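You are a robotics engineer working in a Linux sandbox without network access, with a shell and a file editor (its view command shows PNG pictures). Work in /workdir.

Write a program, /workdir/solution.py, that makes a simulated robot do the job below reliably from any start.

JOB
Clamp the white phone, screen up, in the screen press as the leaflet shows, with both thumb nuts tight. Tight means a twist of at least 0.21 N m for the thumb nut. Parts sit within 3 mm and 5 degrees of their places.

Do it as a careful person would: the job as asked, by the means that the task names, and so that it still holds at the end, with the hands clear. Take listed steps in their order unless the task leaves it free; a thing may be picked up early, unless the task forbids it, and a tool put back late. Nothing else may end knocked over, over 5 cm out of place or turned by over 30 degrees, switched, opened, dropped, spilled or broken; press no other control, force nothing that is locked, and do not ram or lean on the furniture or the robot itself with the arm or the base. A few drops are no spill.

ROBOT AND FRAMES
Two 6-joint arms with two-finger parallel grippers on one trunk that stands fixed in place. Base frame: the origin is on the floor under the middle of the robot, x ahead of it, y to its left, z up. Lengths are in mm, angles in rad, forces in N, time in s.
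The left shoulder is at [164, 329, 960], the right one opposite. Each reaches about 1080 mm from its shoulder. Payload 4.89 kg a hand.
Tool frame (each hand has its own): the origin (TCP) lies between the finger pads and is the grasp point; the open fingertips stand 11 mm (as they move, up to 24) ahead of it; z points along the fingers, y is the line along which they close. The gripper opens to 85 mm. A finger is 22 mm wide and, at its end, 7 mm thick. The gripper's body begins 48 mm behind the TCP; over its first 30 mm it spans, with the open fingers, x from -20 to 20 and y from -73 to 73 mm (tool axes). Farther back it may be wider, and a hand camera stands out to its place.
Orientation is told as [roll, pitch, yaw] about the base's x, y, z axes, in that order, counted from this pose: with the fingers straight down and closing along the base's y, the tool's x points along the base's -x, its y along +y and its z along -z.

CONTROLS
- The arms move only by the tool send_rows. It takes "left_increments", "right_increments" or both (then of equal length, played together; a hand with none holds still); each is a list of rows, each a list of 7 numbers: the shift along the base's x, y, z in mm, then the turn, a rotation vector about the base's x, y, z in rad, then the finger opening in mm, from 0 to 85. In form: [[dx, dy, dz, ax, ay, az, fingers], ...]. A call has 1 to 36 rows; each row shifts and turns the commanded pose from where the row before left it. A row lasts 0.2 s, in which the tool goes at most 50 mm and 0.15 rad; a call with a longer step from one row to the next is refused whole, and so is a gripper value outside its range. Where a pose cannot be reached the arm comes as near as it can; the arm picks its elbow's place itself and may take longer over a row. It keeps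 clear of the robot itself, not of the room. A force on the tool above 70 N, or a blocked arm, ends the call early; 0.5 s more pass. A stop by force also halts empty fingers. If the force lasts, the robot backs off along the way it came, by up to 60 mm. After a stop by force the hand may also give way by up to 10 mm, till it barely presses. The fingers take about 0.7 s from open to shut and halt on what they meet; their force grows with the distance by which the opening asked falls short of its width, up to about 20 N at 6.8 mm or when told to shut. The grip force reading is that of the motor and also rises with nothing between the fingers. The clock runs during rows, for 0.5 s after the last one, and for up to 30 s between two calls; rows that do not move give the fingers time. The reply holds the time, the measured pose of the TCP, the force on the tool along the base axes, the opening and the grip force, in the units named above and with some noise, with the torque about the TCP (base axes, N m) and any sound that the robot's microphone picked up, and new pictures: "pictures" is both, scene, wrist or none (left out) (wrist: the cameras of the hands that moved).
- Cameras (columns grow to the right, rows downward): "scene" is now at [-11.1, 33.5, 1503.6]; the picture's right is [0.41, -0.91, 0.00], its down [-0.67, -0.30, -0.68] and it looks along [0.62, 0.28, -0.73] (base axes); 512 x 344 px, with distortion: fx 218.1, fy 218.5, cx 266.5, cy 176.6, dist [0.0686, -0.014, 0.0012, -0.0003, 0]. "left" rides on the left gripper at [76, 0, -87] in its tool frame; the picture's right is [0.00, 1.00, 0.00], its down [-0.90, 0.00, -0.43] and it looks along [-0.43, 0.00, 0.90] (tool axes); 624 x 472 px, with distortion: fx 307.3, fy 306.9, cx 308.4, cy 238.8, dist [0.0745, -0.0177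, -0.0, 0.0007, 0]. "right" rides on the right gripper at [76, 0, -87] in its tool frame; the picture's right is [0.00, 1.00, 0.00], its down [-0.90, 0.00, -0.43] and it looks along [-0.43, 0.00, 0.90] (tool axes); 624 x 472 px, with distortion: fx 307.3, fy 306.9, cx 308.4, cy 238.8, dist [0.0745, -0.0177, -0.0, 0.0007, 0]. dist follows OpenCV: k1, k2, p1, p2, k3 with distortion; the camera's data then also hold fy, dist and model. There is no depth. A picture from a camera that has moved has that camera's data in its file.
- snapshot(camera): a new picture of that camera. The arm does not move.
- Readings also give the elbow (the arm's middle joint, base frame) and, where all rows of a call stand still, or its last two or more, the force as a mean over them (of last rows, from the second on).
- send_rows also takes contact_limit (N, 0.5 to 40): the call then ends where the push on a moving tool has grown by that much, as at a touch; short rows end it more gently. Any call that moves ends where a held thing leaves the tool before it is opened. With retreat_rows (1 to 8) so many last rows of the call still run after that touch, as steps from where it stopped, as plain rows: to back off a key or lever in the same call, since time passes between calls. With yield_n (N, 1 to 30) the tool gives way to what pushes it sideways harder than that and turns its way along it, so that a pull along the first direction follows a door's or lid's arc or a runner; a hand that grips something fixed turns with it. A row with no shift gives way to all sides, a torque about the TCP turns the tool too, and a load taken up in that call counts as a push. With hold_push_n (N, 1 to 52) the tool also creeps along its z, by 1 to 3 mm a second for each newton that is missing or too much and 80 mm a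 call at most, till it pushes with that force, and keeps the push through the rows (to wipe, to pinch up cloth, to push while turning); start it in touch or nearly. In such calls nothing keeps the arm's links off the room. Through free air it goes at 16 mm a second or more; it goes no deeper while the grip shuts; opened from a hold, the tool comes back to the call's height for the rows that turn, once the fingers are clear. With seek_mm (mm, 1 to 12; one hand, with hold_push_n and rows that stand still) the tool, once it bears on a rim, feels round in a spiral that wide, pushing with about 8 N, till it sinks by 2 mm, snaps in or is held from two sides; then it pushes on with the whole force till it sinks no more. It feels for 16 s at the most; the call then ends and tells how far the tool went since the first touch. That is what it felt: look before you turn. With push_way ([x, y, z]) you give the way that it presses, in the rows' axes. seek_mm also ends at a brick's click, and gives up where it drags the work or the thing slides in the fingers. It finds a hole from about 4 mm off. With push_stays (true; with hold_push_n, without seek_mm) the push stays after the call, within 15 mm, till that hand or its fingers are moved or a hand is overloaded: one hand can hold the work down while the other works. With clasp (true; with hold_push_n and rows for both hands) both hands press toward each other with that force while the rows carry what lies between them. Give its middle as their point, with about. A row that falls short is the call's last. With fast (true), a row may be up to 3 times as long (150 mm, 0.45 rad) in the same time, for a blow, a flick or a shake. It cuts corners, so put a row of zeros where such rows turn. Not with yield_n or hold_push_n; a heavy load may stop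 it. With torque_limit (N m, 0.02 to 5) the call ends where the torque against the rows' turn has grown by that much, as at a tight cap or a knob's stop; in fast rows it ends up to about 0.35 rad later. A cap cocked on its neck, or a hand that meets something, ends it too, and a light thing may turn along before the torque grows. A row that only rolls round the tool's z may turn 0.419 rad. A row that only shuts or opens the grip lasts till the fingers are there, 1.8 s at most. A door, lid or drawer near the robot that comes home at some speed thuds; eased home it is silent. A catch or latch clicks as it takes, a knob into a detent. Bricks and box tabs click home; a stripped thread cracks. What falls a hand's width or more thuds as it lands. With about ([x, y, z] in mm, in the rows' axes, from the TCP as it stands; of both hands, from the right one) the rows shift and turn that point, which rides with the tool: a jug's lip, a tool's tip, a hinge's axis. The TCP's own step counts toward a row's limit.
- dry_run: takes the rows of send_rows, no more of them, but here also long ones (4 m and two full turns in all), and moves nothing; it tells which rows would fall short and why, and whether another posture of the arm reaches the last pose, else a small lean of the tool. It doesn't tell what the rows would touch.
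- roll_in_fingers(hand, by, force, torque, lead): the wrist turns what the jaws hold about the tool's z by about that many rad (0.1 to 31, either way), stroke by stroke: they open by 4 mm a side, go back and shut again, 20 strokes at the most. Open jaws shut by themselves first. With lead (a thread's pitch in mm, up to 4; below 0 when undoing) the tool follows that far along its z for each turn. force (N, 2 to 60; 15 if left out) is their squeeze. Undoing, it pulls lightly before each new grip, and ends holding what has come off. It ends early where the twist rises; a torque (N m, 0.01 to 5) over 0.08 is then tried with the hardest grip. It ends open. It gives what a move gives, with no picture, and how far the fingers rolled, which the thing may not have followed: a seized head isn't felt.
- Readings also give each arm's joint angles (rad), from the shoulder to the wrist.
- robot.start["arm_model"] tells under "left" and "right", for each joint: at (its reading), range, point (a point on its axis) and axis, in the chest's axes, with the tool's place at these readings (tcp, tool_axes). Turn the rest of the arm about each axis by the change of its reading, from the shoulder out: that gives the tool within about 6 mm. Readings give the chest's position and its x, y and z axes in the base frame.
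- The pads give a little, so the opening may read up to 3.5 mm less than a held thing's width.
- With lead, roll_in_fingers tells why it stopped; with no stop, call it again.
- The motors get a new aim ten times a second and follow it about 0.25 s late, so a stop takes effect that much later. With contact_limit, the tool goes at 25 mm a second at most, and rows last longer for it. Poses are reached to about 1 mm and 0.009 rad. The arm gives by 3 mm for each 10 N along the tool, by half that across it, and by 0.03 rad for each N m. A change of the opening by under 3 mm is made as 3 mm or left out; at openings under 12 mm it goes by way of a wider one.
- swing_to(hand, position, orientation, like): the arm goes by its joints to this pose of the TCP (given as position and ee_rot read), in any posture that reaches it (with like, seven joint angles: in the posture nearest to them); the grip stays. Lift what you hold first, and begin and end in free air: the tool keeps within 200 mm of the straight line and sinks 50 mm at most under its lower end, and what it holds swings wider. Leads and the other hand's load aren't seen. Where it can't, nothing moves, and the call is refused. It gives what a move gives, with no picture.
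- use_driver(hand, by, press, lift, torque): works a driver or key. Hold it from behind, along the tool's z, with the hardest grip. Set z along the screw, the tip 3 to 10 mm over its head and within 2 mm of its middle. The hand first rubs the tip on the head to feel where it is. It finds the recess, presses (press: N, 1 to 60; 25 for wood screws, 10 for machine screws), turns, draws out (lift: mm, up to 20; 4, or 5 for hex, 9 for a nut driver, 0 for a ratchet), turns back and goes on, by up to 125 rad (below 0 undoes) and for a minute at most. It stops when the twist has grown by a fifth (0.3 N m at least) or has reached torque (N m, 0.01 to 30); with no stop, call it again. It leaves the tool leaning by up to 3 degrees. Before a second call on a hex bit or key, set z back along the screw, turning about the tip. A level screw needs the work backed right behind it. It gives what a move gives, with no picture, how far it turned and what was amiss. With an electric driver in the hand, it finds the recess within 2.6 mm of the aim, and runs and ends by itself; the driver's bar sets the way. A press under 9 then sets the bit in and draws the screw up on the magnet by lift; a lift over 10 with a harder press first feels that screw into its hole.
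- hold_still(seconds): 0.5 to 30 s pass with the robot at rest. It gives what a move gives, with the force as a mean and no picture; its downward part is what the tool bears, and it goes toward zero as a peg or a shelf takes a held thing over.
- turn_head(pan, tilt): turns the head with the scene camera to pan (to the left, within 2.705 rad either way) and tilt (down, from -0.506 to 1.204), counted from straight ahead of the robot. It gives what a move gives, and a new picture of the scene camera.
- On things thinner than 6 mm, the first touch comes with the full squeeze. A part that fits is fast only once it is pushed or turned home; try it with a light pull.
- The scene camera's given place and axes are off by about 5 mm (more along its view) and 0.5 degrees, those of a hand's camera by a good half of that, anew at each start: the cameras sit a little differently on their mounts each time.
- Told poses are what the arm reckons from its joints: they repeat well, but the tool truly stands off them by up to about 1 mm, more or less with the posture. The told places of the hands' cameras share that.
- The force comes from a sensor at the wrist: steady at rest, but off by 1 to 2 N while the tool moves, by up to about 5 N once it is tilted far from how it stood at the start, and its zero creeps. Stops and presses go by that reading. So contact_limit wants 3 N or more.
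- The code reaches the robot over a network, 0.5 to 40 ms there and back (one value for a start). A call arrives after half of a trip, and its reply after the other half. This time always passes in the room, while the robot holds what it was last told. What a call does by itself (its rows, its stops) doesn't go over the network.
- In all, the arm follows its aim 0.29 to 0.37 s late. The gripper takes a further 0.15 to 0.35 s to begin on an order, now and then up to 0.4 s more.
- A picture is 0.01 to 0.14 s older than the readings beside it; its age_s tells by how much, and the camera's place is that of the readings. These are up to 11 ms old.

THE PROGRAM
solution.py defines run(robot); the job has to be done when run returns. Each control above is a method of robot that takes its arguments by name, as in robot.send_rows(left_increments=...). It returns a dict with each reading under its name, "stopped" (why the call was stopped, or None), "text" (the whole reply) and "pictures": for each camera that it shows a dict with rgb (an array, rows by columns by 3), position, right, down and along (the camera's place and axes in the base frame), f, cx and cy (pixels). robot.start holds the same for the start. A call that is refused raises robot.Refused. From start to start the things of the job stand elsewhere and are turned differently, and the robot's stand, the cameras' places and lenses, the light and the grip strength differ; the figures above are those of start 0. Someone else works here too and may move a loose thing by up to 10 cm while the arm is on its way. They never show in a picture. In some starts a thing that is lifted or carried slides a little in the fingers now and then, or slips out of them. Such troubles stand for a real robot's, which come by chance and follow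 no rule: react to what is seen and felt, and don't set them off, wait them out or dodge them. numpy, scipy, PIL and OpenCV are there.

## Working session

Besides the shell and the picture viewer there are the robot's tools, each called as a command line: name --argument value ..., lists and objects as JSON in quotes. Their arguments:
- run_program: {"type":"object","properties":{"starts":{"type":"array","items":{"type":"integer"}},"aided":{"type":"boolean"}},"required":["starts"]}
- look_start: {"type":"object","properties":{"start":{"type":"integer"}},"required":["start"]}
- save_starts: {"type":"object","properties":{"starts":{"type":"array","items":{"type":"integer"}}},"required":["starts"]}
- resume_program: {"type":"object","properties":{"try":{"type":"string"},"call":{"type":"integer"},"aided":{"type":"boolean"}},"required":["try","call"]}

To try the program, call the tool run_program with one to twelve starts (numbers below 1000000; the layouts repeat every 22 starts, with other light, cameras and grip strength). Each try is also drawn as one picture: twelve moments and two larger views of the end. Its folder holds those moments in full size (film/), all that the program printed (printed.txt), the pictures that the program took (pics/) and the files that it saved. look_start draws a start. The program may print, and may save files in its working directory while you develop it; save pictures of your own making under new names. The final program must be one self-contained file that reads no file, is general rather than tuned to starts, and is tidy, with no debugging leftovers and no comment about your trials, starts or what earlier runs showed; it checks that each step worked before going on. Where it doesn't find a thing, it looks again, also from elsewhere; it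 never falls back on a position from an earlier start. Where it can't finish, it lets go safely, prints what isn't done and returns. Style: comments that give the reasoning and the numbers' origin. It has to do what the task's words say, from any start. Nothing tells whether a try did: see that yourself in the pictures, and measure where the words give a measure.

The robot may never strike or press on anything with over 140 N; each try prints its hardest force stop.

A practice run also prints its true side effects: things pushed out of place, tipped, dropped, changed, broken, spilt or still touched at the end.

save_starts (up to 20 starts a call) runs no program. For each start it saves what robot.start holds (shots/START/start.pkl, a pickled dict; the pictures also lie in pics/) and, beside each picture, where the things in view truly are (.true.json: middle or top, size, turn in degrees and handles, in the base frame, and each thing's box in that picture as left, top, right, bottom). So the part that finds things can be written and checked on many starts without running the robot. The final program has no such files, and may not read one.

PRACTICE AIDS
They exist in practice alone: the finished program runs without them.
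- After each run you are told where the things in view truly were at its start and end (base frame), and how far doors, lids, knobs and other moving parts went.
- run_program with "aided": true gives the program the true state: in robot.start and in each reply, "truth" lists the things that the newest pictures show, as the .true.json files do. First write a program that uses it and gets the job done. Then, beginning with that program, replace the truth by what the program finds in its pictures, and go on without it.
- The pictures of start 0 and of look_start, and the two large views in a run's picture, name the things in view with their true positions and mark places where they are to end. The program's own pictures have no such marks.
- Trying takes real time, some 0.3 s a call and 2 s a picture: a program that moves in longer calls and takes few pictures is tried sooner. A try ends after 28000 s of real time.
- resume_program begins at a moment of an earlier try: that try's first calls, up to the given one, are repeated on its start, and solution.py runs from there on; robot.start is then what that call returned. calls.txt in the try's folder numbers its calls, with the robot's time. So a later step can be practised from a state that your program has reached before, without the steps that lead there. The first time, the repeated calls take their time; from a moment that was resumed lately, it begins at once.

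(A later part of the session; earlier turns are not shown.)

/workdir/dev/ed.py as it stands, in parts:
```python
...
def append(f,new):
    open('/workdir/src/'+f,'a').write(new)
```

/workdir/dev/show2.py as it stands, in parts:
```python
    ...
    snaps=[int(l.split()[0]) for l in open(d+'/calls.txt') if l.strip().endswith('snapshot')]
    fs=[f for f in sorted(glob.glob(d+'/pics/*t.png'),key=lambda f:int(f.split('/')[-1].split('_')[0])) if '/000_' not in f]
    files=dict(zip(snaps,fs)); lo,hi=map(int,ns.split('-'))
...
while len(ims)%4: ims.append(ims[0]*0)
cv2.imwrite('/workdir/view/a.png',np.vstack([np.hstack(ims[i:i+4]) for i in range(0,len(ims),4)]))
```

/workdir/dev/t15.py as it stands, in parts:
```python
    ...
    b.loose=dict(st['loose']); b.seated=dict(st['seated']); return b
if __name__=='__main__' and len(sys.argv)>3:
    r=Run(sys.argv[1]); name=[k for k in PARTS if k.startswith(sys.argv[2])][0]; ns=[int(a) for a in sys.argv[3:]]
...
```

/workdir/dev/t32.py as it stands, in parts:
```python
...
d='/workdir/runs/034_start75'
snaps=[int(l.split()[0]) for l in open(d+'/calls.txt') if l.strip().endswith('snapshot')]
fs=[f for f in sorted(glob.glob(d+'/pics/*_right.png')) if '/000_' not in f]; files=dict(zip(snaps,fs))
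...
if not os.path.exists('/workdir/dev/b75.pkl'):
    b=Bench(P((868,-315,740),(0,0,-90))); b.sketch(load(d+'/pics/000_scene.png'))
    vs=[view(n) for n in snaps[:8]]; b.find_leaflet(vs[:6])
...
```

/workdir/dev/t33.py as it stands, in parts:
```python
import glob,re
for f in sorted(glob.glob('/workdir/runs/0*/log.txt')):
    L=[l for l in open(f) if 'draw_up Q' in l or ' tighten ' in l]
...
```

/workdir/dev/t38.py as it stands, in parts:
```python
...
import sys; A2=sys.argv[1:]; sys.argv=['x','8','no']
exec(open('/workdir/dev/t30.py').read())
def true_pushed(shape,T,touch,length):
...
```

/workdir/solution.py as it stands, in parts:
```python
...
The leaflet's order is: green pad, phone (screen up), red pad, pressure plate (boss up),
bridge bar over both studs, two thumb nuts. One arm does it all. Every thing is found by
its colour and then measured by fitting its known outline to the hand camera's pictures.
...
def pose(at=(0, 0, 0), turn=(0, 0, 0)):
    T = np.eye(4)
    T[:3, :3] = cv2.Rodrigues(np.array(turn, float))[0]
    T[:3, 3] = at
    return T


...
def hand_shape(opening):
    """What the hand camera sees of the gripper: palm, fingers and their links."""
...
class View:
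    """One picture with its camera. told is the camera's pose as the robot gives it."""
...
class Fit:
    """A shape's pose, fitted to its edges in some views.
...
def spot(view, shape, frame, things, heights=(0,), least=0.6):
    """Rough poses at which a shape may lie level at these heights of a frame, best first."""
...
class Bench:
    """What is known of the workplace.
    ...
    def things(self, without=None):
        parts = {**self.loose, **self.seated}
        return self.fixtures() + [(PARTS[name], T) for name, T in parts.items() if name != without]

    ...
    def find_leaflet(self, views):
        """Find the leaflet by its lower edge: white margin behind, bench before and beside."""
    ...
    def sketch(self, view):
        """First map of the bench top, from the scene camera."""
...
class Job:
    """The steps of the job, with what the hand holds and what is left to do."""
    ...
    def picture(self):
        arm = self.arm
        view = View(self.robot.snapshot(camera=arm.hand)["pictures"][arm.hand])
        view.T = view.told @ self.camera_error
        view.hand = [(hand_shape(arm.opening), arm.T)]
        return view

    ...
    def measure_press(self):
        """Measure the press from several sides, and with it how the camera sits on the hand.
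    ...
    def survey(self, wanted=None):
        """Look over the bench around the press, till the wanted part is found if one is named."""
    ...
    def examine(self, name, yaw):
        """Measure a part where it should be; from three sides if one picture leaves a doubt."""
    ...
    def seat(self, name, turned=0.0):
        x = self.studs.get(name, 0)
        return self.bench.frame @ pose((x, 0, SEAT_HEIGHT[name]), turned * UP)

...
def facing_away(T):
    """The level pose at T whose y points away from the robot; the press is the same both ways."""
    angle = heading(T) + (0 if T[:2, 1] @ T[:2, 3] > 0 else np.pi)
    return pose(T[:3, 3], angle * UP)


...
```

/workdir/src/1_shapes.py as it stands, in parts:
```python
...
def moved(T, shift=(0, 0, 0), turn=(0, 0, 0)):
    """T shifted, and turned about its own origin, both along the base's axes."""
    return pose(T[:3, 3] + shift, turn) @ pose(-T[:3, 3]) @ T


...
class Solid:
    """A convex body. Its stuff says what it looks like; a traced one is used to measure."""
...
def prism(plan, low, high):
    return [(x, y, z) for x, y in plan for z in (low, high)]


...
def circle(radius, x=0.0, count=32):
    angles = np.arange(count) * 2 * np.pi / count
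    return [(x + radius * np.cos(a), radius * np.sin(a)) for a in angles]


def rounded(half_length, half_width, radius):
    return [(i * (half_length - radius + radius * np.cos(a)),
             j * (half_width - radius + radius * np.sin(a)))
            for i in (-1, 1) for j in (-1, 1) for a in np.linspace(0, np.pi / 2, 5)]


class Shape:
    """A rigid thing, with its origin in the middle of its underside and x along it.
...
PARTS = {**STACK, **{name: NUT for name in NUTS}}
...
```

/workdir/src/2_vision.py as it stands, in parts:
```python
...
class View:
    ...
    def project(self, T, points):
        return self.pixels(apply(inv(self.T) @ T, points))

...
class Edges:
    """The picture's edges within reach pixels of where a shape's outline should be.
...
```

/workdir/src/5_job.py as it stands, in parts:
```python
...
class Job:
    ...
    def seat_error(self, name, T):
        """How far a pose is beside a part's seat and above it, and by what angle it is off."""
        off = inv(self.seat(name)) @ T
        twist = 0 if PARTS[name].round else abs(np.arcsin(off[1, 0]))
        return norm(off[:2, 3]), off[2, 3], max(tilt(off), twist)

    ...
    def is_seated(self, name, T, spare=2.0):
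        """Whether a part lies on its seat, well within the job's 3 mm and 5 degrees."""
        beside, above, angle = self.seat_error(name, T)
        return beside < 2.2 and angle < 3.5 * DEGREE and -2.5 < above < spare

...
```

```bash
cd /workdir && cat runs/048_start323/pics/004_left.json; cat > dev/offl.py <<'EOF'
"""offline helper for clean runs: rebuild press frame + camera error from the saved pictures"""
import sys,glob,json,cv2,numpy as np,importlib.util,pickle,os
from PIL import Image
def load(path='/workdir/solution.py'):
    spec=importlib.util.spec_from_file_location('S',path); S=importlib.util.module_from_spec(spec); spec.loader.exec_module(S); return S
class Run:
    def __init__(s,S,run):
        s.S=S; d='/workdir/runs/'+run; s.run=run
        s.snaps=[int(l.split()[0]) for l in open(d+'/calls.txt') if l.strip().endswith('snapshot')]
        fs=[f for f in sorted(glob.glob(d+'/pics/*t.png'),key=lambda f:int(f.split('/')[-1].split('_')[0])) if '/000_' not in f]
        s.files=dict(zip(s.snaps,fs)); s.d=d
        s.job=job=S.Job(None)
        scene=S.View(s.pic(d+'/pics/000_scene.png'))
        found=S.spot(scene,S.PRESS,S.pose(S.BENCH_HEIGHT*S.UP),[],least=0.35)
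        job.bench=S.Bench(S.facing_away(found[0])); job.bench.sketch(scene); job.bench.find_leaflet([scene])
        s.next=0
        def look_at(*a,**k):
            v=s.view(s.snaps[s.next]); s.next+=1; return v
        job.look_at=look_at
        job.measure_press(); job.survey()
    def goto(s,n): s.next=s.snaps.index(n)
    def pic(s,f):
        j=json.load(open(f[:-3]+'json')); j['rgb']=np.array(Image.open(f).convert('RGB')); j.setdefault('f',j.get('fx')); return j
    def view(s,n,opening=85):
        S=s.S; v=S.View(s.pic(s.files[n])); v.T=v.told@s.job.camera_error
        cam=np.eye(4); a=np.array([-0.43,0,0.90]); a/=np.linalg.norm(a); r=np.array([0,1.,0]); cam[:3,:3]=np.array([r,np.cross(a,r),a]).T; cam[:3,3]=(76,0,-87)
        v.hand=[(S.hand_shape(opening),v.told@np.linalg.inv(cam))]; return v
EOF
cat > dev/t40.py <<'EOF'
import sys; sys.path.insert(0,'/workdir/dev')
from offl import *
from scipy.spatial.transform import Rotation
np.set_printoptions(precision=2,suppress=True,linewidth=150)
S=load(); r=Run(S,'048_start323'); job=r.job; b=job.bench
print(b.frame[:3,3],job.camera_error[:3,3],list(b.loose))
for n in list(S.STACK)[:4]: b.loose.pop(n,None); b.seated[n]=job.seat(n)
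name='bridge bar'
def show(tag,T,f=None):
    o=np.linalg.inv(job.seat(name))@T
    if o[0,0]<0: o=o@S.pose(turn=np.pi*S.UP)
    print(tag,o[:3,3],Rotation.from_matrix(o[:3,:3]).as_euler('xyz',degrees=True),*( (round(f.match,2),round(f.share,2)) if f else ()))
for n in (152,180,207):
    i=r.snaps.index(n); vs=[r.view(k) for k in r.snaps[i:i+3]]
    b.loose[name]=job.seat(name)
    for v in vs:
        f=S.Fit([v],S.BAR,job.seat(name),b.things(name),S.ANYHOW/5); show('one',f.T,f)
    f=S.Fit(vs,S.BAR,job.seat(name),b.things(name),S.ANYHOW/3); show('three',f.T,f)
    f=S.Fit(vs,S.BAR,job.seat(name),b.things(name),S.LYING); show('three lying',f.T,f)
    r.goto(n); job.examine(name,0); show('examine',b.loose[name])
EOF
python3 dev/t40.py
```

```text
{"position": [621.1, 386.7, 1051.3], "right": [-0.7123, 0.7019, -0.0017], "down": [0.5786, 0.5887, 0.5646], "along": [0.3972, 0.4012, -0.8254], "f": 307.3, "cx": 308.4, "cy": 238.8, "fy": 306.9, "dist": [0.0745, -0.0177, -0.0, 0.0007, 0], "model": "radial", "age_s": 0.093}[731.26 497.03 739.64] [ 1.58 -0.44  0.49] ['green pad', 'phone', 'red pad', 'pressure plate', 'first thumb nut', 'second thumb nut', 'bridge bar']
one [-0.4   0.55  0.34] [ 1.88 -0.31  0.08] 0.69 0.65
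one [ 1.11 -0.11  3.34] [ 2.05 -1.73 -0.2 ] 0.91 0.7
one [-1.85 -0.03  2.46] [1.31 0.77 0.34] 0.91 0.7
three [-0.1   0.95  0.92] [ 5.92 -0.    0.15] 0.81 0.65
three lying [-0.16  0.36  0.23] [0.04 0.01 0.24] 0.72 0.64
examine [-0.06  1.06  1.16] [7.06 0.01 0.15]
one [-0.05  0.69  0.21] [ 1.92 -0.41  0.07] 0.72 0.65
one [ 1.46 -0.04  3.21] [ 2.02 -1.52 -0.15] 0.89 0.7
one [-1.27  0.16  2.4 ] [1.25 0.63 0.28] 0.9 0.69
three [0.3  1.09 0.7 ] [ 5.6  -0.12  0.14] 0.79 0.65
three lying [0.25 0.48 0.15] [ 0.04 -0.    0.23] 0.73 0.64
examine [-0.38  1.76  1.49] [11.19 -0.91 -0.07]
one [0.15 0.83 0.3 ] [ 1.67 -0.18 -0.01] 0.71 0.64
one [1.2  0.21 3.14] [ 1.99 -1.46 -0.36] 0.88 0.7
one [-1.82  0.2   2.63] [1.49 0.78 0.14] 0.89 0.7
three [0.18 1.21 1.09] [ 6.2  -0.16 -0.07] 0.8 0.64
three lying [0.13 0.66 0.19] [ 0.03 -0.03  0.05] 0.71 0.64
examine [0.21 1.29 1.4 ] [ 7.26 -0.15 -0.08]
```

```bash
cd /workdir && cat >> dev/t40.py <<'EOF'
i=r.snaps.index(152); vs=[r.view(k) for k in r.snaps[i:i+3]]
T=S.Fit(vs,S.BAR,job.seat(name),b.things(name),S.LYING).T
ims=[]
for v in vs:
    e=S.Edges(v,S.BAR,T,b.things(name),2); uv=v.project(T,e.points)
    lo=(uv.min(0)-12).astype(int); hi=(uv.max(0)+12).astype(int); K=5
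    im=cv2.resize(v.rgb[lo[1]:hi[1],lo[0]:hi[0],::-1].astype(np.uint8),None,fx=K,fy=K,interpolation=cv2.INTER_CUBIC)
    for p,q,w in zip(uv,e.found,e.weight):
        cv2.circle(im,tuple(((p-lo+.5)*K).astype(int)),1,(255,255,255),-1)
        cv2.circle(im,tuple(((q-lo+.5)*K).astype(int)),1,(0,0,255) if w>.2 else (0,0,0),-1)
    if im.shape[0]>im.shape[1]: im=np.rot90(im)
    ims.append(im)
W=max(i.shape[1] for i in ims)
cv2.imwrite('view/a.png',np.vstack([np.pad(i,((0,0),(0,W-i.shape[1]),(0,0))) for i in ims]))
EOF
python3 dev/t40.py >/dev/null
```

```text
(no output)
```

View /workdir/view/a.png

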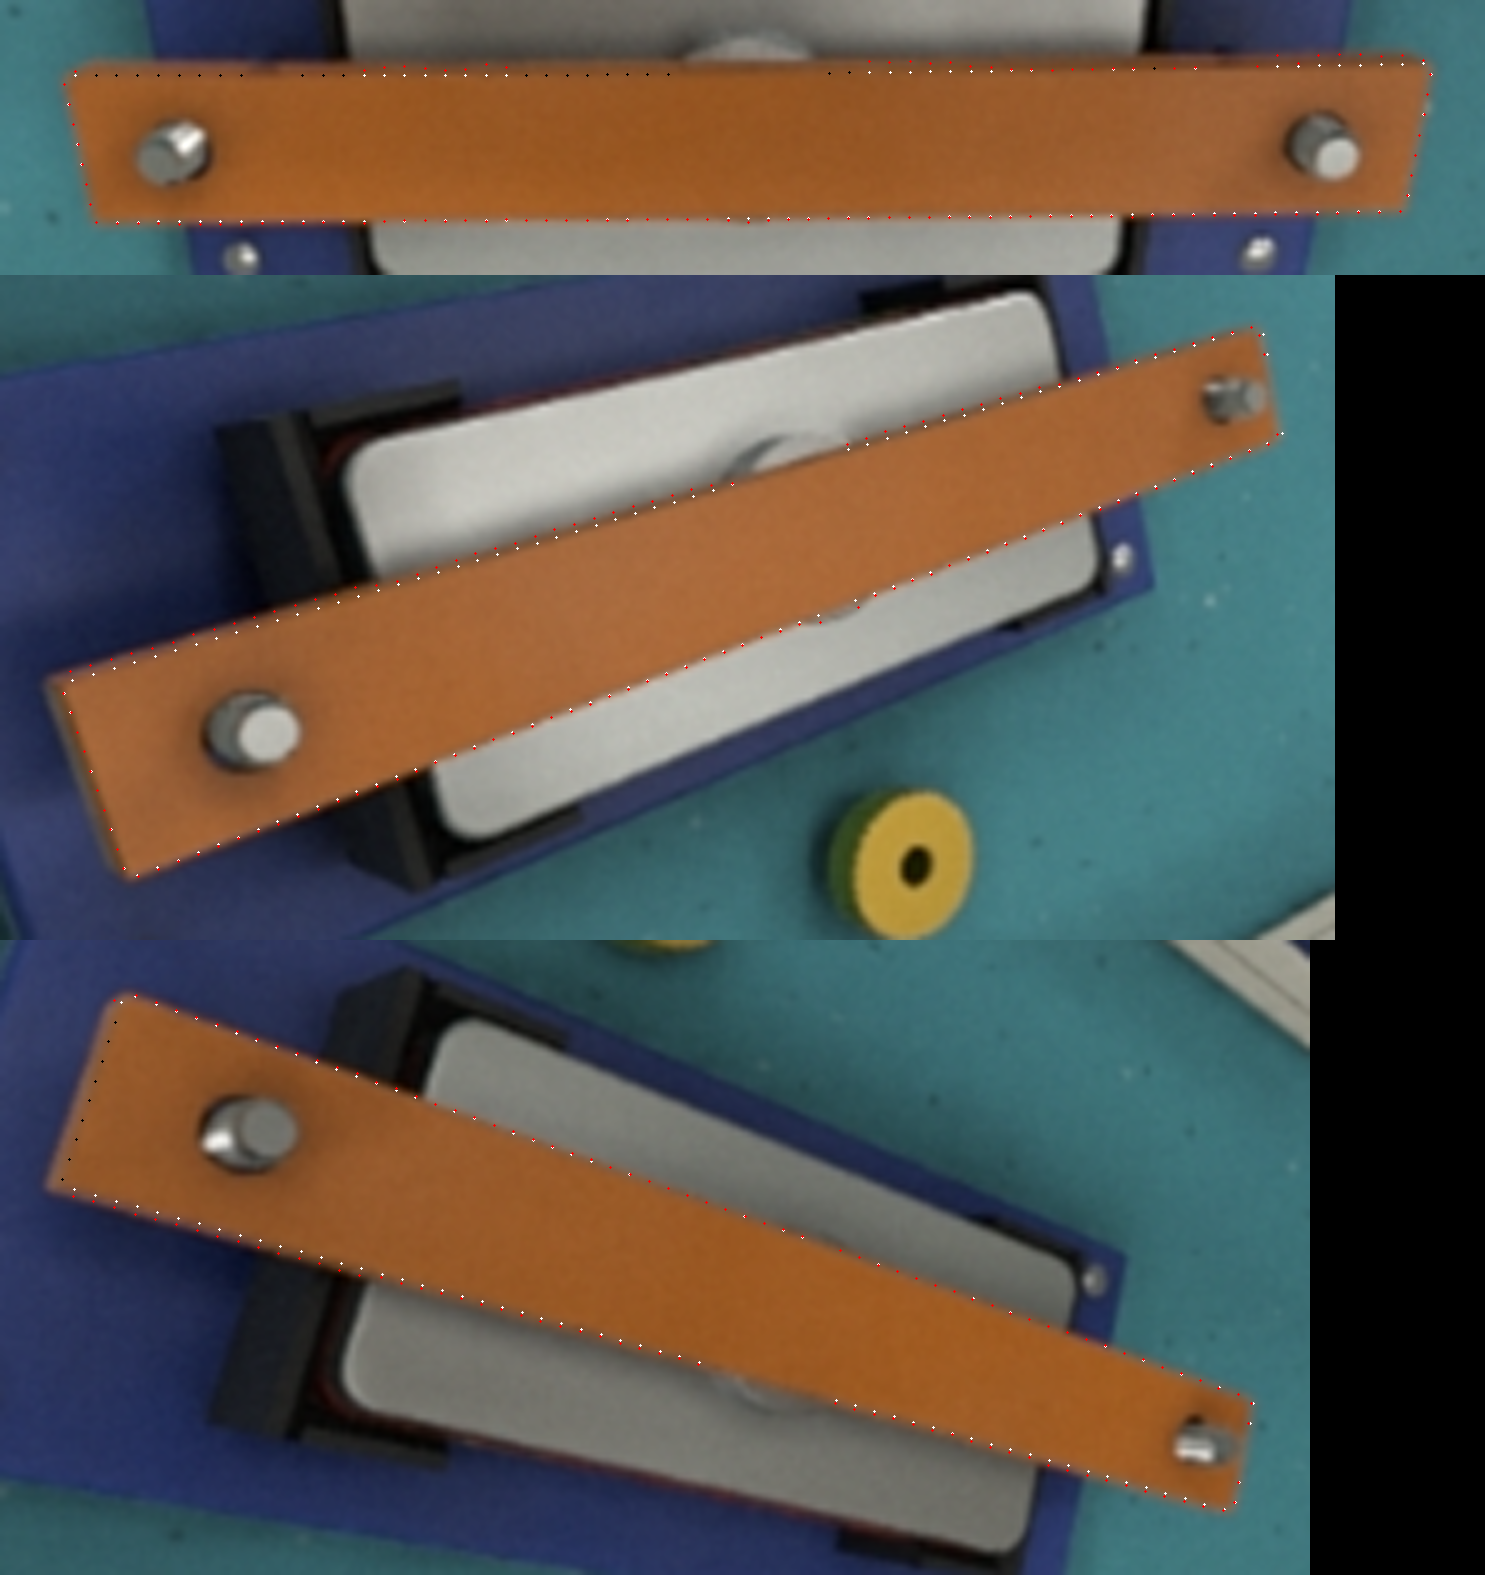

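```bash
cd /workdir && nproc; ls runs | sed 's/_start.*//' | uniq -c | tr '\n' ' '; echo; cat > dev/t41.py <<'EOF'
import sys; sys.path.insert(0,'/workdir/dev')
import os; os.environ['OMP_NUM_THREADS']='1'; os.environ['OPENBLAS_NUM_THREADS']='1'
from offl import *
from scipy.spatial.transform import Rotation
from multiprocessing import Pool
np.set_printoptions(precision=1,suppress=True,linewidth=150)
S=load(); cv2.setNumThreads(1)
def one(run):
    c=f'/workdir/cache/{run}.pkl'
    if os.path.exists(c): return
    try: r=Run(S,run)
    except Exception as e: print(run,'skip',repr(e)); return
    job=r.job; b=job.bench; out=[]
    for n in r.snaps[8:]:
        j=json.load(open(r.files[n][:-3]+'json')); p=np.array(j['position'])
        for name in S.STACK:
            d=260 if name=='bridge bar' else 220
            t=job.seat(name)[:3,3]-p
            if abs(np.linalg.norm(t)-d)<4 and abs(t@j['right'])<5 and abs(t@j['down']/d+0.17)<0.03 and abs(np.dot(j['right'],b.frame[:3,0]))>0.8: out.append((name,n))
    pickle.dump(dict(frame=b.frame,leaflet=b.leaflet,err=job.camera_error,seen=out,files=r.files),open(c,'wb')); print(run,out,flush=True)
os.makedirs('/workdir/cache',exist_ok=True)
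runs=[os.path.basename(d) for d in sorted(glob.glob('/workdir/runs/*')) if os.path.exists(d+'/printed.txt') and 'clamped' in open(d+'/printed.txt').read() and len(glob.glob(d+'/pics/*.png'))>45]
print(len(runs))
with Pool(os.cpu_count()) as p: p.map(one,runs[::-1][:int(sys.argv[1])],1)
EOF
timeout 560 python3 dev/t41.py 90 2>&1 | cut -c1-220
```

```text
2
      1 002       1 004       1 005       1 006       1 007       1 008       1 009       1 010       1 011       1 012       1 013       1 014       1 015       6 016      12 017      12 018       2 019      12 020       1 024       1 025       1 026       1 027       1 028      12 029      12 030      12 031      12 032      12 033      12 034       1 035      12 036       1 037      12 038       1 039       1 040       1 041       1 042      12 043       1 044       1 045       1 046       1 047      12 048 
124
048_start98 [('green pad', 43), ('phone', 78), ('red pad', 101), ('pressure plate', 127), ('bridge bar', 151)]
048_start99 [('green pad', 61), ('phone', 87), ('red pad', 111), ('pressure plate', 154), ('bridge bar', 178)]
048_start97 [('green pad', 52), ('phone', 79), ('red pad', 102), ('pressure plate', 126), ('bridge bar', 149)]
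048_start96 [('green pad', 44), ('phone', 69), ('red pad', 100), ('pressure plate', 122), ('bridge bar', 146)]
048_start95 [('green pad', 84), ('phone', 109), ('red pad', 135), ('pressure plate', 157), ('bridge bar', 180)]
048_start94 [('green pad', 41), ('phone', 75), ('red pad', 100), ('pressure plate', 123), ('bridge bar', 147)]
048_start93 [('green pad', 40), ('phone', 91), ('red pad', 114), ('bridge bar', 183)]
048_start92 [('green pad', 69), ('phone', 96), ('red pad', 120), ('pressure plate', 145), ('bridge bar', 169)]
048_start323 [('green pad', 44), ('phone', 78), ('red pad', 101), ('pressure plate', 128), ('bridge bar', 152), ('bridge bar', 180), ('bridge bar', 207), ('bridge bar', 235), ('bridge bar', 262), ('bridge bar', 288), ('b
048_start322 [('green pad', 44), ('phone', 67), ('red pad', 91), ('pressure plate', 112), ('bridge bar', 135)]
048_start321 [('green pad', 41), ('phone', 65), ('red pad', 129), ('pressure plate', 152), ('bridge bar', 176)]
048_start320 [('green pad', 43), ('phone', 67), ('red pad', 92), ('pressure plate', 115), ('bridge bar', 140)]
043_start91 [('green pad', 41), ('phone', 67), ('red pad', 90), ('pressure plate', 113), ('bridge bar', 137)]
043_start90 [('green pad', 38), ('phone', 61), ('red pad', 84), ('pressure plate', 105), ('bridge bar', 126)]
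043_start89 [('green pad', 43), ('phone', 67), ('red pad', 119), ('pressure plate', 144), ('bridge bar', 167)]
043_start88 [('green pad', 40), ('phone', 63), ('red pad', 85), ('pressure plate', 109), ('bridge bar', 132)]
043_start87 [('green pad', 69), ('phone', 93), ('red pad', 124), ('pressure plate', 146), ('bridge bar', 171)]
043_start86 [('green pad', 57), ('phone', 81), ('red pad', 198), ('pressure plate', 221), ('bridge bar', 249), ('bridge bar', 277)]
043_start84 [('green pad', 86), ('phone', 109), ('red pad', 132), ('pressure plate', 154), ('bridge bar', 181)]
043_start85 [('green pad', 39), ('phone', 61), ('red pad', 84), ('pressure plate', 106), ('bridge bar', 131)]
043_start82 [('green pad', 40), ('phone', 65), ('red pad', 118), ('pressure plate', 139), ('bridge bar', 167)]
043_start83 [('green pad', 70), ('phone', 105), ('red pad', 134), ('pressure plate', 158), ('bridge bar', 182)]
043_start81 [('green pad', 40), ('phone', 63), ('red pad', 85), ('pressure plate', 112), ('bridge bar', 135)]
043_start80 [('green pad', 43), ('phone', 67), ('red pad', 91), ('pressure plate', 115), ('bridge bar', 139)]
036_start79 [('green pad', 45), ('phone', 71), ('red pad', 100), ('pressure plate', 121), ('bridge bar', 147)]
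036_start78 [('green pad', 45), ('phone', 68), ('red pad', 90), ('pressure plate', 112), ('bridge bar', 135)]
036_start75 [('green pad', 39), ('phone', 63), ('red pad', 86), ('pressure plate', 107), ('bridge bar', 132)]
036_start73 [('green pad', 59), ('phone', 82), ('red pad', 103), ('pressure plate', 127), ('bridge bar', 150)]
036_start70 [('green pad', 39), ('phone', 60), ('red pad', 107), ('pressure plate', 128), ('bridge bar', 151)]
036_start62 [('green pad', 55), ('phone', 79), ('red pad', 104), ('pressure plate', 127), ('bridge bar', 150)]
036_start60 [('green pad', 42), ('phone', 68), ('red pad', 89), ('pressure plate', 131), ('bridge bar', 170)]
036_start57 [('green pad', 43), ('phone', 67), ('red pad', 90), ('pressure plate', 114), ('bridge bar', 141)]
036_start56 [('green pad', 43), ('phone', 73), ('phone', 99), ('red pad', 124), ('pressure plate', 166), ('bridge bar', 188), ('bridge bar', 219)]
036_start54 [('green pad', 42), ('phone', 64), ('red pad', 88), ('pressure plate', 111), ('bridge bar', 134)]
036_start53 [('green pad', 41), ('phone', 76), ('red pad', 100), ('pressure plate', 121), ('bridge bar', 143)]
036_start47 [('green pad', 41), ('phone', 64), ('red pad', 88), ('pressure plate', 113), ('bridge bar', 137)]
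034_start79 [('phone', 61), ('red pad', 82), ('pressure plate', 106), ('bridge bar', 130)]
034_start78 [('green pad', 41), ('phone', 67), ('red pad', 111), ('pressure plate', 133), ('bridge bar', 155)]
034_start77 [('green pad', 61), ('phone', 84), ('red pad', 107), ('pressure plate', 132), ('bridge bar', 154)]
034_start76 [('green pad', 42), ('phone', 66), ('red pad', 91), ('pressure plate', 113), ('bridge bar', 136)]
034_start75 [('green pad', 38), ('phone', 84), ('red pad', 109), ('pressure plate', 152), ('bridge bar', 175)]
034_start74 [('green pad', 45), ('phone', 67), ('red pad', 89), ('pressure plate', 112), ('bridge bar', 136)]
034_start72 [('green pad', 40), ('phone', 77), ('red pad', 106), ('pressure plate', 126), ('bridge bar', 151)]
034_start73 [('green pad', 57), ('phone', 82), ('red pad', 106), ('pressure plate', 145), ('bridge bar', 168)]
034_start71 [('green pad', 42), ('phone', 66), ('red pad', 88), ('pressure plate', 111), ('bridge bar', 133)]
034_start70 [('green pad', 42), ('phone', 64), ('red pad', 87), ('pressure plate', 111), ('bridge bar', 135)]
034_start69 [('green pad', 54), ('phone', 77), ('red pad', 98), ('pressure plate', 120), ('bridge bar', 144)]
034_start68 [('green pad', 40), ('phone', 95), ('red pad', 119), ('pressure plate', 143), ('bridge bar', 165)]
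033_start67 [('green pad', 51), ('phone', 73), ('red pad', 113), ('pressure plate', 135), ('bridge bar', 158)]
033_start66 [('green pad', 43), ('phone', 70), ('red pad', 98), ('pressure plate', 124), ('bridge bar', 146)]
033_start65 [('green pad', 55), ('phone', 82), ('red pad', 109), ('pressure plate', 130), ('bridge bar', 151)]
033_start64 [('green pad', 61), ('phone', 83), ('red pad', 107), ('pressure plate', 129), ('bridge bar', 155)]
033_start63 [('green pad', 40), ('phone', 67), ('red pad', 90), ('pressure plate', 112), ('bridge bar', 133)]
033_start62 [('green pad', 79), ('phone', 102), ('red pad', 129), ('pressure plate', 153), ('bridge bar', 176)]
033_start61 [('green pad', 70), ('phone', 105), ('red pad', 130), ('pressure plate', 156), ('bridge bar', 181)]
033_start60 [('green pad', 40), ('phone', 76), ('red pad', 99), ('pressure plate', 119), ('bridge bar', 160)]
033_start59 [('green pad', 39), ('phone', 62), ('red pad', 90), ('pressure plate', 115), ('bridge bar', 137)]
033_start58 [('green pad', 51), ('phone', 74), ('red pad', 98), ('pressure plate', 121), ('bridge bar', 144)]
033_start57 [('green pad', 52), ('phone', 76), ('red pad', 98), ('pressure plate', 121), ('bridge bar', 160)]
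033_start56 [('green pad', 39), ('phone', 66), ('red pad', 114), ('pressure plate', 134), ('bridge bar', 177)]
032_start55 [('green pad', 57), ('phone', 83), ('red pad', 109), ('pressure plate', 129), ('bridge bar', 151)]
032_start54 [('green pad', 43), ('phone', 67), ('red pad', 93), ('pressure plate', 137), ('bridge bar', 160)]
032_start53 [('green pad', 50), ('phone', 97), ('red pad', 121), ('pressure plate', 142), ('bridge bar', 165)]
032_start52 [('green pad', 41), ('phone', 68), ('red pad', 91), ('pressure plate', 123), ('bridge bar', 146)]
032_start50 [('green pad', 41), ('phone', 80), ('red pad', 102), ('pressure plate', 123), ('bridge bar', 147)]
032_start51 [('green pad', 42), ('phone', 66), ('red pad', 93), ('pressure plate', 116), ('bridge bar', 137)]
032_start49 [('green pad', 38), ('phone', 74), ('red pad', 98), ('pressure plate', 126), ('bridge bar', 150)]
032_start48 [('green pad', 45), ('phone', 69), ('red pad', 95), ('pressure plate', 119), ('bridge bar', 142)]
032_start47 [('green pad', 40), ('phone', 62), ('red pad', 85), ('pressure plate', 105), ('bridge bar', 169)]
032_start46 [('green pad', 40), ('phone', 63), ('red pad', 87), ('pressure plate', 110), ('bridge bar', 135)]
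032_start45 [('green pad', 43), ('phone', 70), ('red pad', 110), ('pressure plate', 131), ('bridge bar', 154), ('bridge bar', 187)]
032_start44 [('green pad', 40), ('phone', 67), ('red pad', 91), ('pressure plate', 112), ('bridge bar', 135)]
031_start43 [('green pad', 74), ('phone', 100), ('red pad', 128), ('pressure plate', 151), ('bridge bar', 175)]
031_start29 [('green pad', 58), ('phone', 80), ('red pad', 101), ('pressure plate', 122), ('bridge bar', 145)]
031_start24 [('green pad', 68), ('phone', 92), ('red pad', 123), ('pressure plate', 144), ('bridge bar', 167)]
031_start23 [('green pad', 50), ('phone', 96), ('red pad', 136), ('bridge bar', 203)]
031_start111 [('green pad', 40), ('phone', 76), ('red pad', 116), ('pressure plate', 138), ('bridge bar', 186)]
031_start109 [('green pad', 58), ('phone', 112), ('red pad', 137), ('pressure plate', 163), ('bridge bar', 190)]
031_start108 [('green pad', 60), ('phone', 83), ('red pad', 106), ('pressure plate', 129), ('bridge bar', 152)]
031_start106 [('green pad', 55), ('phone', 77), ('red pad', 99), ('pressure plate', 119), ('bridge bar', 142)]
031_start105 [('green pad', 71), ('phone', 92), ('red pad', 115), ('pressure plate', 156), ('bridge bar', 195), ('bridge bar', 226)]
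031_start103 [('green pad', 40), ('phone', 62), ('red pad', 93), ('pressure plate', 113), ('bridge bar', 136)]
031_start102 [('green pad', 42), ('phone', 66), ('red pad', 92), ('pressure plate', 118), ('bridge bar', 143)]
031_start101 [('green pad', 40), ('phone', 76), ('red pad', 97), ('pressure plate', 118), ('bridge bar', 139)]
030_start109 [('green pad', 55), ('phone', 78), ('red pad', 101), ('pressure plate', 170), ('bridge bar', 234)]
030_start108 [('green pad', 60), ('phone', 86), ('red pad', 111), ('pressure plate', 157), ('bridge bar', 214)]
030_start107 [('green pad', 39), ('phone', 72), ('red pad', 96), ('pressure plate', 139), ('bridge bar', 203)]
030_start105 [('green pad', 103), ('phone', 130), ('red pad', 152), ('pressure plate', 231), ('bridge bar', 276), ('bridge bar', 306), ('bridge bar', 334), ('bridge bar', 365)]
030_start103 [('green pad', 69), ('phone', 93), ('red pad', 125), ('pressure plate', 175), ('bridge bar', 252)]
030_start101 [('green pad', 42), ('phone', 66), ('red pad', 90), ('pressure plate', 140), ('bridge bar', 185)]
```

```bash
cd /workdir && cat > dev/t42.py <<'EOF'
import sys; sys.path.insert(0,'/workdir/dev')
from offl import *
from scipy.spatial.transform import Rotation
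np.set_printoptions(precision=2,suppress=True,linewidth=170)
S=load()
WHOLE=S.Shape([S.Solid("orange",S.prism(S.rounded(105.85,11.9,0.1),0,9.9))])
def setup(c):
    d=pickle.load(open(c,'rb')); r=Run.__new__(Run); r.S=S; r.files=d['files']; r.snaps=sorted(d['files']); r.job=job=S.Job(None); job.camera_error=d['err']; job.bench=S.Bench(d['frame']); job.bench.leaflet=d['leaflet']
    def look_at(*a,**k):
        v=r.view(r.snaps[r.next]); r.next+=1; return v
    job.look_at=look_at
    return r,d
def off(job,name,T):
    o=np.linalg.inv(job.seat(name))@T
    if o[0,0]<0: o=o@S.pose(turn=np.pi*S.UP)
    return np.r_[o[:3,3],Rotation.from_matrix(o[:3,:3]).as_euler('xyz',degrees=True)]
if __name__=='__main__':
    res={}
    for c in sorted(glob.glob('cache/*.pkl')):
        r,d=setup(c); job=r.job; b=job.bench
        for name,n in d['seen']:
            names=list(S.STACK); b.seated={k:job.seat(k) for k in names[:names.index(name)]}
            v=r.view(n)
            for tag,shape in [(name,S.PARTS[name])]+([('whole',WHOLE)] if name=='bridge bar' else []):
                f=S.Fit([v],shape,job.seat(name),b.things(name),S.ANYHOW/5)
                res.setdefault(tag,[]).append((c[6:-4],n,np.r_[off(job,name,f.T),f.match,f.share],job.is_seated(name,f.T)))
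    for k,l in res.items():
        a=np.array([x[2] for x in l]); print(k,len(l)); print(np.percentile(a,[0,5,50,95,100],axis=0))
        if k not in('whole','bridge bar'):
            for x in l:
                if x[2][6]<=0.77 or not x[3]: print('   ',*x)
    for x,y in zip(res['bridge bar'],res['whole']):
        if x[2][6]<0.8 or not x[3]: print(*x,'|',*y[2:])
EOF
python3 dev/t42.py
```

```text
green pad 89
[[-0.88 -0.67 -1.2  -0.37 -0.35 -0.26  0.91  0.88]
 [-0.57 -0.31 -1.1  -0.1  -0.23 -0.23  0.94  0.88]
 [ 0.05  0.3  -0.84  0.24 -0.02 -0.04  0.99  0.89]
 [ 0.57  0.91 -0.52  0.5   0.19  0.22  1.    0.9 ]
 [ 0.77  0.98 -0.41  0.59  0.24  0.36  1.    0.9 ]]
phone 91
[[-0.83 -0.67 -0.5   0.24 -0.34 -0.27  0.72  0.9 ]
 [-0.67 -0.41 -0.41  0.54 -0.11 -0.22  0.74  0.91]
 [-0.2   0.31 -0.14  1.19  0.08  0.05  0.97  0.91]
 [ 0.57  0.7   0.16  1.5   0.27  0.28  1.    0.92]
 [ 0.81  0.84  0.23  1.88  0.41  0.57  1.    0.93]]
    031_start24 92 [ 0.81 -0.67  0.06  1.18  0.23 -0.11  0.72  0.91] True
    031_start43 100 [ 0.51 -0.36  0.11  1.04  0.1   0.57  0.74  0.91] True
    033_start56 66 [-0.56 -0.6   0.12  1.47 -0.05 -0.02  0.73  0.91] True
    036_start56 73 [-0.41  0.1   0.15  1.26  0.23  0.14  0.74  0.91] True
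    036_start56 99 [-0.36  0.24  0.1   1.18  0.19  0.26  0.76  0.91] True
    043_start83 105 [-0.72  0.05  0.18  0.98 -0.14  0.04  0.73  0.91] True
    043_start87 93 [0.47 0.35 0.19 1.41 0.19 0.25 0.74 0.91] True
red pad 90
[[-0.73 -0.69 -0.38 -2.3  -0.34 -0.38  0.93  0.91]
 [-0.48 -0.3  -0.23 -1.89 -0.16 -0.26  0.96  0.92]
 [ 0.25  0.21  0.16 -1.29  0.09  0.01  0.98  0.93]
 [ 0.66  0.74  0.61 -0.66  0.34  0.23  0.99  1.  ]
 [ 0.88  0.92  0.82 -0.3   0.45  0.34  1.    1.  ]]
pressure plate 88
[[-0.86 -0.63 -0.67 -1.21 -0.26 -0.3   1.    1.  ]
 [-0.29 -0.25 -0.41 -1.07 -0.11 -0.21  1.    1.  ]
 [ 0.34  0.25 -0.02 -0.54  0.09  0.    1.    1.  ]
 [ 0.78  0.78  0.58 -0.03  0.27  0.26  1.    1.  ]
 [ 0.9   1.    0.67  0.17  0.42  0.5   1.    1.  ]]
bridge bar 114
[[-1.26 -1.04 -0.16 -0.91 -0.78 -0.59  0.6   0.63]
 [-0.88 -0.4  -0.09 -0.17 -0.69 -0.38  0.68  0.64]
 [-0.24  0.27  0.14  1.07 -0.26 -0.05  0.89  0.65]
 [ 0.43  0.88  0.4   2.    0.35  0.16  1.    0.69]
 [ 0.45  1.01  0.61  2.49  0.6   0.3   1.    0.73]]
whole 114
[[-1.17 -0.99 -0.38 -0.27 -0.38 -0.25  0.74  0.9 ]
 [-0.74 -0.22 -0.31 -0.03 -0.28 -0.16  0.79  0.92]
 [ 0.01  0.42 -0.06  0.22  0.21  0.06  0.88  0.92]
 [ 0.73  0.95  0.17  0.57  0.59  0.39  1.    0.93]
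 [ 1.17  1.16  0.53  0.85  0.76  0.71  1.    0.94]]
030_start105 276 [-0.82  0.12  0.09  2.02 -0.14 -0.22  0.71  0.65] True | [-0.59  0.28 -0.32  0.42  0.25 -0.07  0.98  0.93] True
030_start105 306 [-0.73  0.43  0.07  1.41  0.25 -0.04  0.73  0.68] True | [-0.81  0.6  -0.23  0.51  0.13 -0.09  0.99  0.92] True
030_start105 334 [-0.24 -0.16  0.27  1.66  0.6   0.08  0.74  0.66] True | [-0.73 -0.03 -0.06  0.39 -0.15 -0.21  1.    0.93] True
030_start107 203 [-0.26  0.74  0.16  1.55 -0.43 -0.13  0.78  0.65] True | [ 0.09  0.81 -0.1   0.13  0.13  0.09  0.94  0.93] True
031_start105 195 [-0.99 -0.39  0.09  1.91 -0.14  0.13  0.75  0.68] True | [-0.86 -0.19 -0.33  0.62  0.09  0.23  0.98  0.94] True
031_start109 190 [-0.41  0.03  0.31  1.77  0.03 -0.31  0.77  0.7 ] True | [-0.09  0.15 -0.05  0.33  0.58 -0.09  0.92  0.94] True
031_start24 167 [-0.41  0.05  0.28  2.15 -0.35 -0.46  0.76  0.66] True | [ 0.02  0.27 -0.03  0.05  0.32 -0.04  0.87  0.93] True
032_start45 154 [ 0.09  0.2   0.22  1.73 -0.09 -0.09  0.71  0.7 ] True | [ 0.36  0.38 -0.28  0.28  0.5   0.18  0.93  0.93] True
032_start45 187 [-0.71  0.24  0.01  1.6  -0.71 -0.14  0.76  0.65] True | [-0.35  0.46 -0.38  0.35 -0.08  0.16  0.89  0.92] True
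033_start56 177 [-1.2   0.66  0.36  1.23 -0.44 -0.14  0.8   0.67] True | [-0.53  0.8   0.14  0.16  0.61  0.35  0.87  0.91] True
033_start57 160 [-0.88  0.02  0.31  0.91 -0.56 -0.44  0.76  0.7 ] True | [-0.28  0.18  0.03  0.52  0.42 -0.06  0.92  0.94] True
033_start66 146 [-0.14 -0.42  0.39  1.69 -0.38 -0.29  0.78  0.69] True | [ 0.2  -0.27  0.1   0.22  0.14 -0.02  0.87  0.92] True
034_start72 151 [-0.31  0.11  0.21  1.83 -0.17 -0.11  0.74  0.7 ] True | [ 0.15  0.36 -0.12  0.43  0.55  0.33  0.88  0.93] True
034_start78 155 [ 0.04  0.65  0.29  1.54  0.11 -0.04  0.78  0.66] True | [-0.01  0.74 -0.03  0.1   0.12 -0.02  0.96  0.92] True
036_start56 188 [-0.16  0.23  0.37  2.49 -0.29  0.01  0.74  0.65] True | [0.34 0.43 0.01 0.29 0.45 0.37 0.87 0.92] True
043_start86 249 [-0.36 -0.21  0.41  1.59 -0.67 -0.05  0.69  0.73] True | [ 0.2  -0.08  0.11  0.4   0.23  0.33  0.95  0.92] True
043_start88 132 [-0.62  0.48  0.12  1.68 -0.66 -0.41  0.78  0.66] True | [ 0.01  0.51 -0.04  0.17  0.27 -0.01  0.93  0.93] True
043_start91 137 [ 0.11  0.24  0.14  0.83 -0.17  0.05  0.79  0.69] True | [ 0.26  0.38 -0.16  0.28  0.15  0.21  0.99  0.93] True
048_start323 152 [-0.4   0.55  0.34  1.88 -0.31  0.08  0.69  0.65] True | [-0.37  0.69  0.03  0.3  -0.27  0.13  0.96  0.92] True
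048_start323 180 [-0.05  0.69  0.21  1.92 -0.41  0.07  0.72  0.65] True | [-0.    0.91 -0.13  0.59 -0.37  0.12  1.    0.92] True
048_start323 207 [ 0.15  0.83  0.3   1.67 -0.18 -0.01  0.71  0.64] True | [ 0.06  0.93  0.01  0.17 -0.3  -0.06  0.98  0.92] True
048_start323 235 [ 0.36  0.27  0.21  1.82  0.16 -0.04  0.7   0.65] True | [ 0.19  0.36 -0.04  0.27 -0.12 -0.16  0.98  0.93] True
048_start323 262 [ 0.43  0.6   0.32  1.76  0.28 -0.03  0.68  0.64] True | [ 0.1   0.68  0.03  0.13 -0.21 -0.23  0.98  0.92] True
048_start323 288 [ 0.45 -0.44  0.12  1.74  0.36  0.1   0.69  0.66] True | [ 0.09 -0.33 -0.22  0.22 -0.19 -0.12  0.99  0.92] True
048_start323 313 [-0.15  0.63  0.39  1.66 -0.16  0.03  0.72  0.64] True | [-0.21  0.8   0.04  0.39 -0.22  0.    1.    0.92] True
048_start323 341 [ 0.27  0.61  0.32  1.71 -0.01  0.01  0.75  0.64] True | [0.28 0.7  0.05 0.22 0.04 0.05 0.99 0.92] True
048_start323 367 [0.03 0.88 0.39 2.16 0.34 0.12 0.64 0.64] True | [-0.36  1.16 -0.13  0.83 -0.22 -0.09  0.99  0.92] True
048_start323 393 [-0.04  0.35  0.39  2.34  0.19  0.07  0.66  0.65] True | [-0.29  0.63 -0.13  0.78 -0.19 -0.07  0.97  0.92] True
048_start323 420 [ 0.21 -0.11  0.25  1.99 -0.17 -0.08  0.68  0.66] True | [ 0.09  0.1  -0.13  0.52 -0.34 -0.13  0.97  0.92] True
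048_start323 449 [0.31 0.76 0.34 1.85 0.35 0.16 0.71 0.64] True | [-0.03  0.91 -0.03  0.4  -0.19 -0.05  0.99  0.92] True
048_start323 478 [-0.16  0.35  0.41  1.8   0.27  0.21  0.65  0.65] True | [-0.32  0.44  0.09  0.09  0.04  0.12  1.    0.92] True
048_start323 504 [0.43 0.88 0.33 2.07 0.27 0.1  0.6  0.65] True | [ 0.24  1.06 -0.09  0.37 -0.01 -0.03  1.    0.92] True
048_start323 530 [-0.72  0.13  0.24  1.6   0.42  0.2   0.71  0.66] True | [-1.04  0.25 -0.06  0.3  -0.14 -0.02  0.98  0.93] True
048_start323 556 [-0.14  0.89  0.32  1.87  0.07 -0.    0.73  0.64] True | [-0.01  0.91  0.03 -0.05  0.33  0.12  1.    0.92] True
048_start323 582 [ 0.15  0.73  0.44  1.73  0.04 -0.11  0.71  0.64] True | [ 0.22  0.74  0.19 -0.06  0.15 -0.06  0.99  0.92] True
048_start323 608 [0.15 0.91 0.44 1.61 0.06 0.02 0.76 0.64] True | [ 0.07  0.94  0.19  0.01 -0.05 -0.02  1.    0.92] True
048_start99 178 [-0.18  1.01  0.01  1.7  -0.25  0.03  0.75  0.65] True | [ 0.16  1.01 -0.22  0.    0.24  0.22  0.95  0.92] True
```

```bash
cd /workdir && cat > dev/t43.py <<'EOF'
import sys; sys.path.insert(0,'/workdir/dev')
from t42 import *
ims=[]; name='phone'
for run,n in [('031_start24',92),('031_start43',100),('033_start56',66),('036_start56',73),('043_start83',105),('043_start87',93)]:
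    r,d=setup(f'cache/{run}.pkl'); job=r.job; b=job.bench; b.seated={'green pad':job.seat('green pad')}
    i=r.snaps.index(n); vs=[r.view(k) for k in r.snaps[i:i+3]]
    f=S.Fit(vs,S.PHONE,job.seat(name),b.things(name),S.ANYHOW/3); print(run,off(job,name,f.T),f.match,f.share)
    v=vs[0]; T=S.Fit([v],S.PHONE,job.seat(name),b.things(name),S.ANYHOW/5).T
    e=S.Edges(v,S.PHONE,T,b.things(name),2); uv=v.project(T,e.points)
    lo=(uv.mean(0)-(120,60)).astype(int); hi=lo+(240,120); K=4
    im=cv2.resize(v.rgb[lo[1]:hi[1],lo[0]:hi[0],::-1].astype(np.uint8),None,fx=K,fy=K,interpolation=cv2.INTER_CUBIC)
    for p,q,w in zip(uv,e.found,e.weight):
        cv2.circle(im,tuple(((p-lo+.5)*K).astype(int)),1,(0,255,255),-1)
        cv2.circle(im,tuple(((q-lo+.5)*K).astype(int)),1,(0,0,255) if w>.2 else (255,0,255),-1)
    ims.append(im)
cv2.imwrite('view/a.png',np.vstack([np.hstack(ims[i:i+2]) for i in (0,2,4)]))
# nuts on studs
rows=[]
for c in sorted(glob.glob('cache/*.pkl')):
    r,d=setup(c); job=r.job; b=job.bench; b.seated={k:job.seat(k) for k in S.STACK}
    for n in r.snaps:
        if n<=d['seen'][-1][1]: continue
        j=json.load(open(r.files[n][:-3]+'json')); p=np.array(j['position'])
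        for name in S.NUTS:
            t=job.seat(name)[:3,3]+(0,0,3)-p
            if abs(np.linalg.norm(t)-220)<6 and abs(t@j['right'])<5 and abs(t@j['down']/220+0.17)<0.04 and abs(np.dot(j['right'],b.frame[:3,0]))>0.8:
                vs=[r.view(n)]
                fit=max((S.Fit(vs,S.NUT,S.moved(job.seat(name),z*S.UP),b.things(name),S.ON_STUD) for z in (0,5,10)),key=lambda f:f.match)
                fit=S.Fit(vs,S.NUT,fit.T,b.things(name),S.ON_STUD,S.FINE)
                rows.append((fit.match,fit.share,job.seat_error(name,fit.T)[1],c,n))
rows.sort(); print(len(rows),np.percentile([x[0] for x in rows],[0,1,5,50]))
for x in rows[:8]: print(x)
EOF
python3 dev/t43.py
```

```text
031_start24 [ 0.73 -0.54  0.16  2.4  -0.26 -0.64] 0.7429318118759352 0.9083969465648855
031_start43 [ 0.47  0.07  0.22  1.53 -0.16  0.34] 0.7098504628581556 0.9117647058823529
033_start56 [-0.53  0.03  0.24  2.07  0.05  0.  ] 0.7595880349908404 0.9117647058823529
036_start56 [-0.43  0.14  0.22  1.94  0.01  0.02] 0.7543795799483083 0.9117647058823529
043_start83 [-0.59  0.52  0.38  2.62  0.37 -0.1 ] 0.711823922481567 0.9076923076923077
043_start87 [ 0.43  0.29  0.32  2.04 -0.04  0.13] 0.7458455124833646 0.9104477611940298
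515 [0.87 0.9  0.94 1.  ]
(np.float64(0.8704576114191658), np.float64(1.0), np.float64(6.837307561055809), 'cache/043_start83.pkl', 206)
(np.float64(0.8900683570114715), np.float64(1.0), np.float64(0.029702186804229314), 'cache/043_start83.pkl', 225)
(np.float64(0.8919178581054346), np.float64(1.0), np.float64(0.11032639952588852), 'cache/043_start83.pkl', 283)
(np.float64(0.8931257214090719), np.float64(1.0), np.float64(3.057383140653883), 'cache/043_start83.pkl', 215)
(np.float64(0.8971398891366902), np.float64(1.0), np.float64(0.016558722235117784), 'cache/032_start49.pkl', 194)
(np.float64(0.8977652504814785), np.float64(1.0), np.float64(7.425826439504931), 'cache/043_start83.pkl', 264)
(np.float64(0.9022442312879371), np.float64(1.0), np.float64(3.5323354972874768), 'cache/043_start83.pkl', 274)
(np.float64(0.9070050319802082), np.float64(1.0), np.float64(-0.18923853385456368), 'cache/033_start64.pkl', 196)
```

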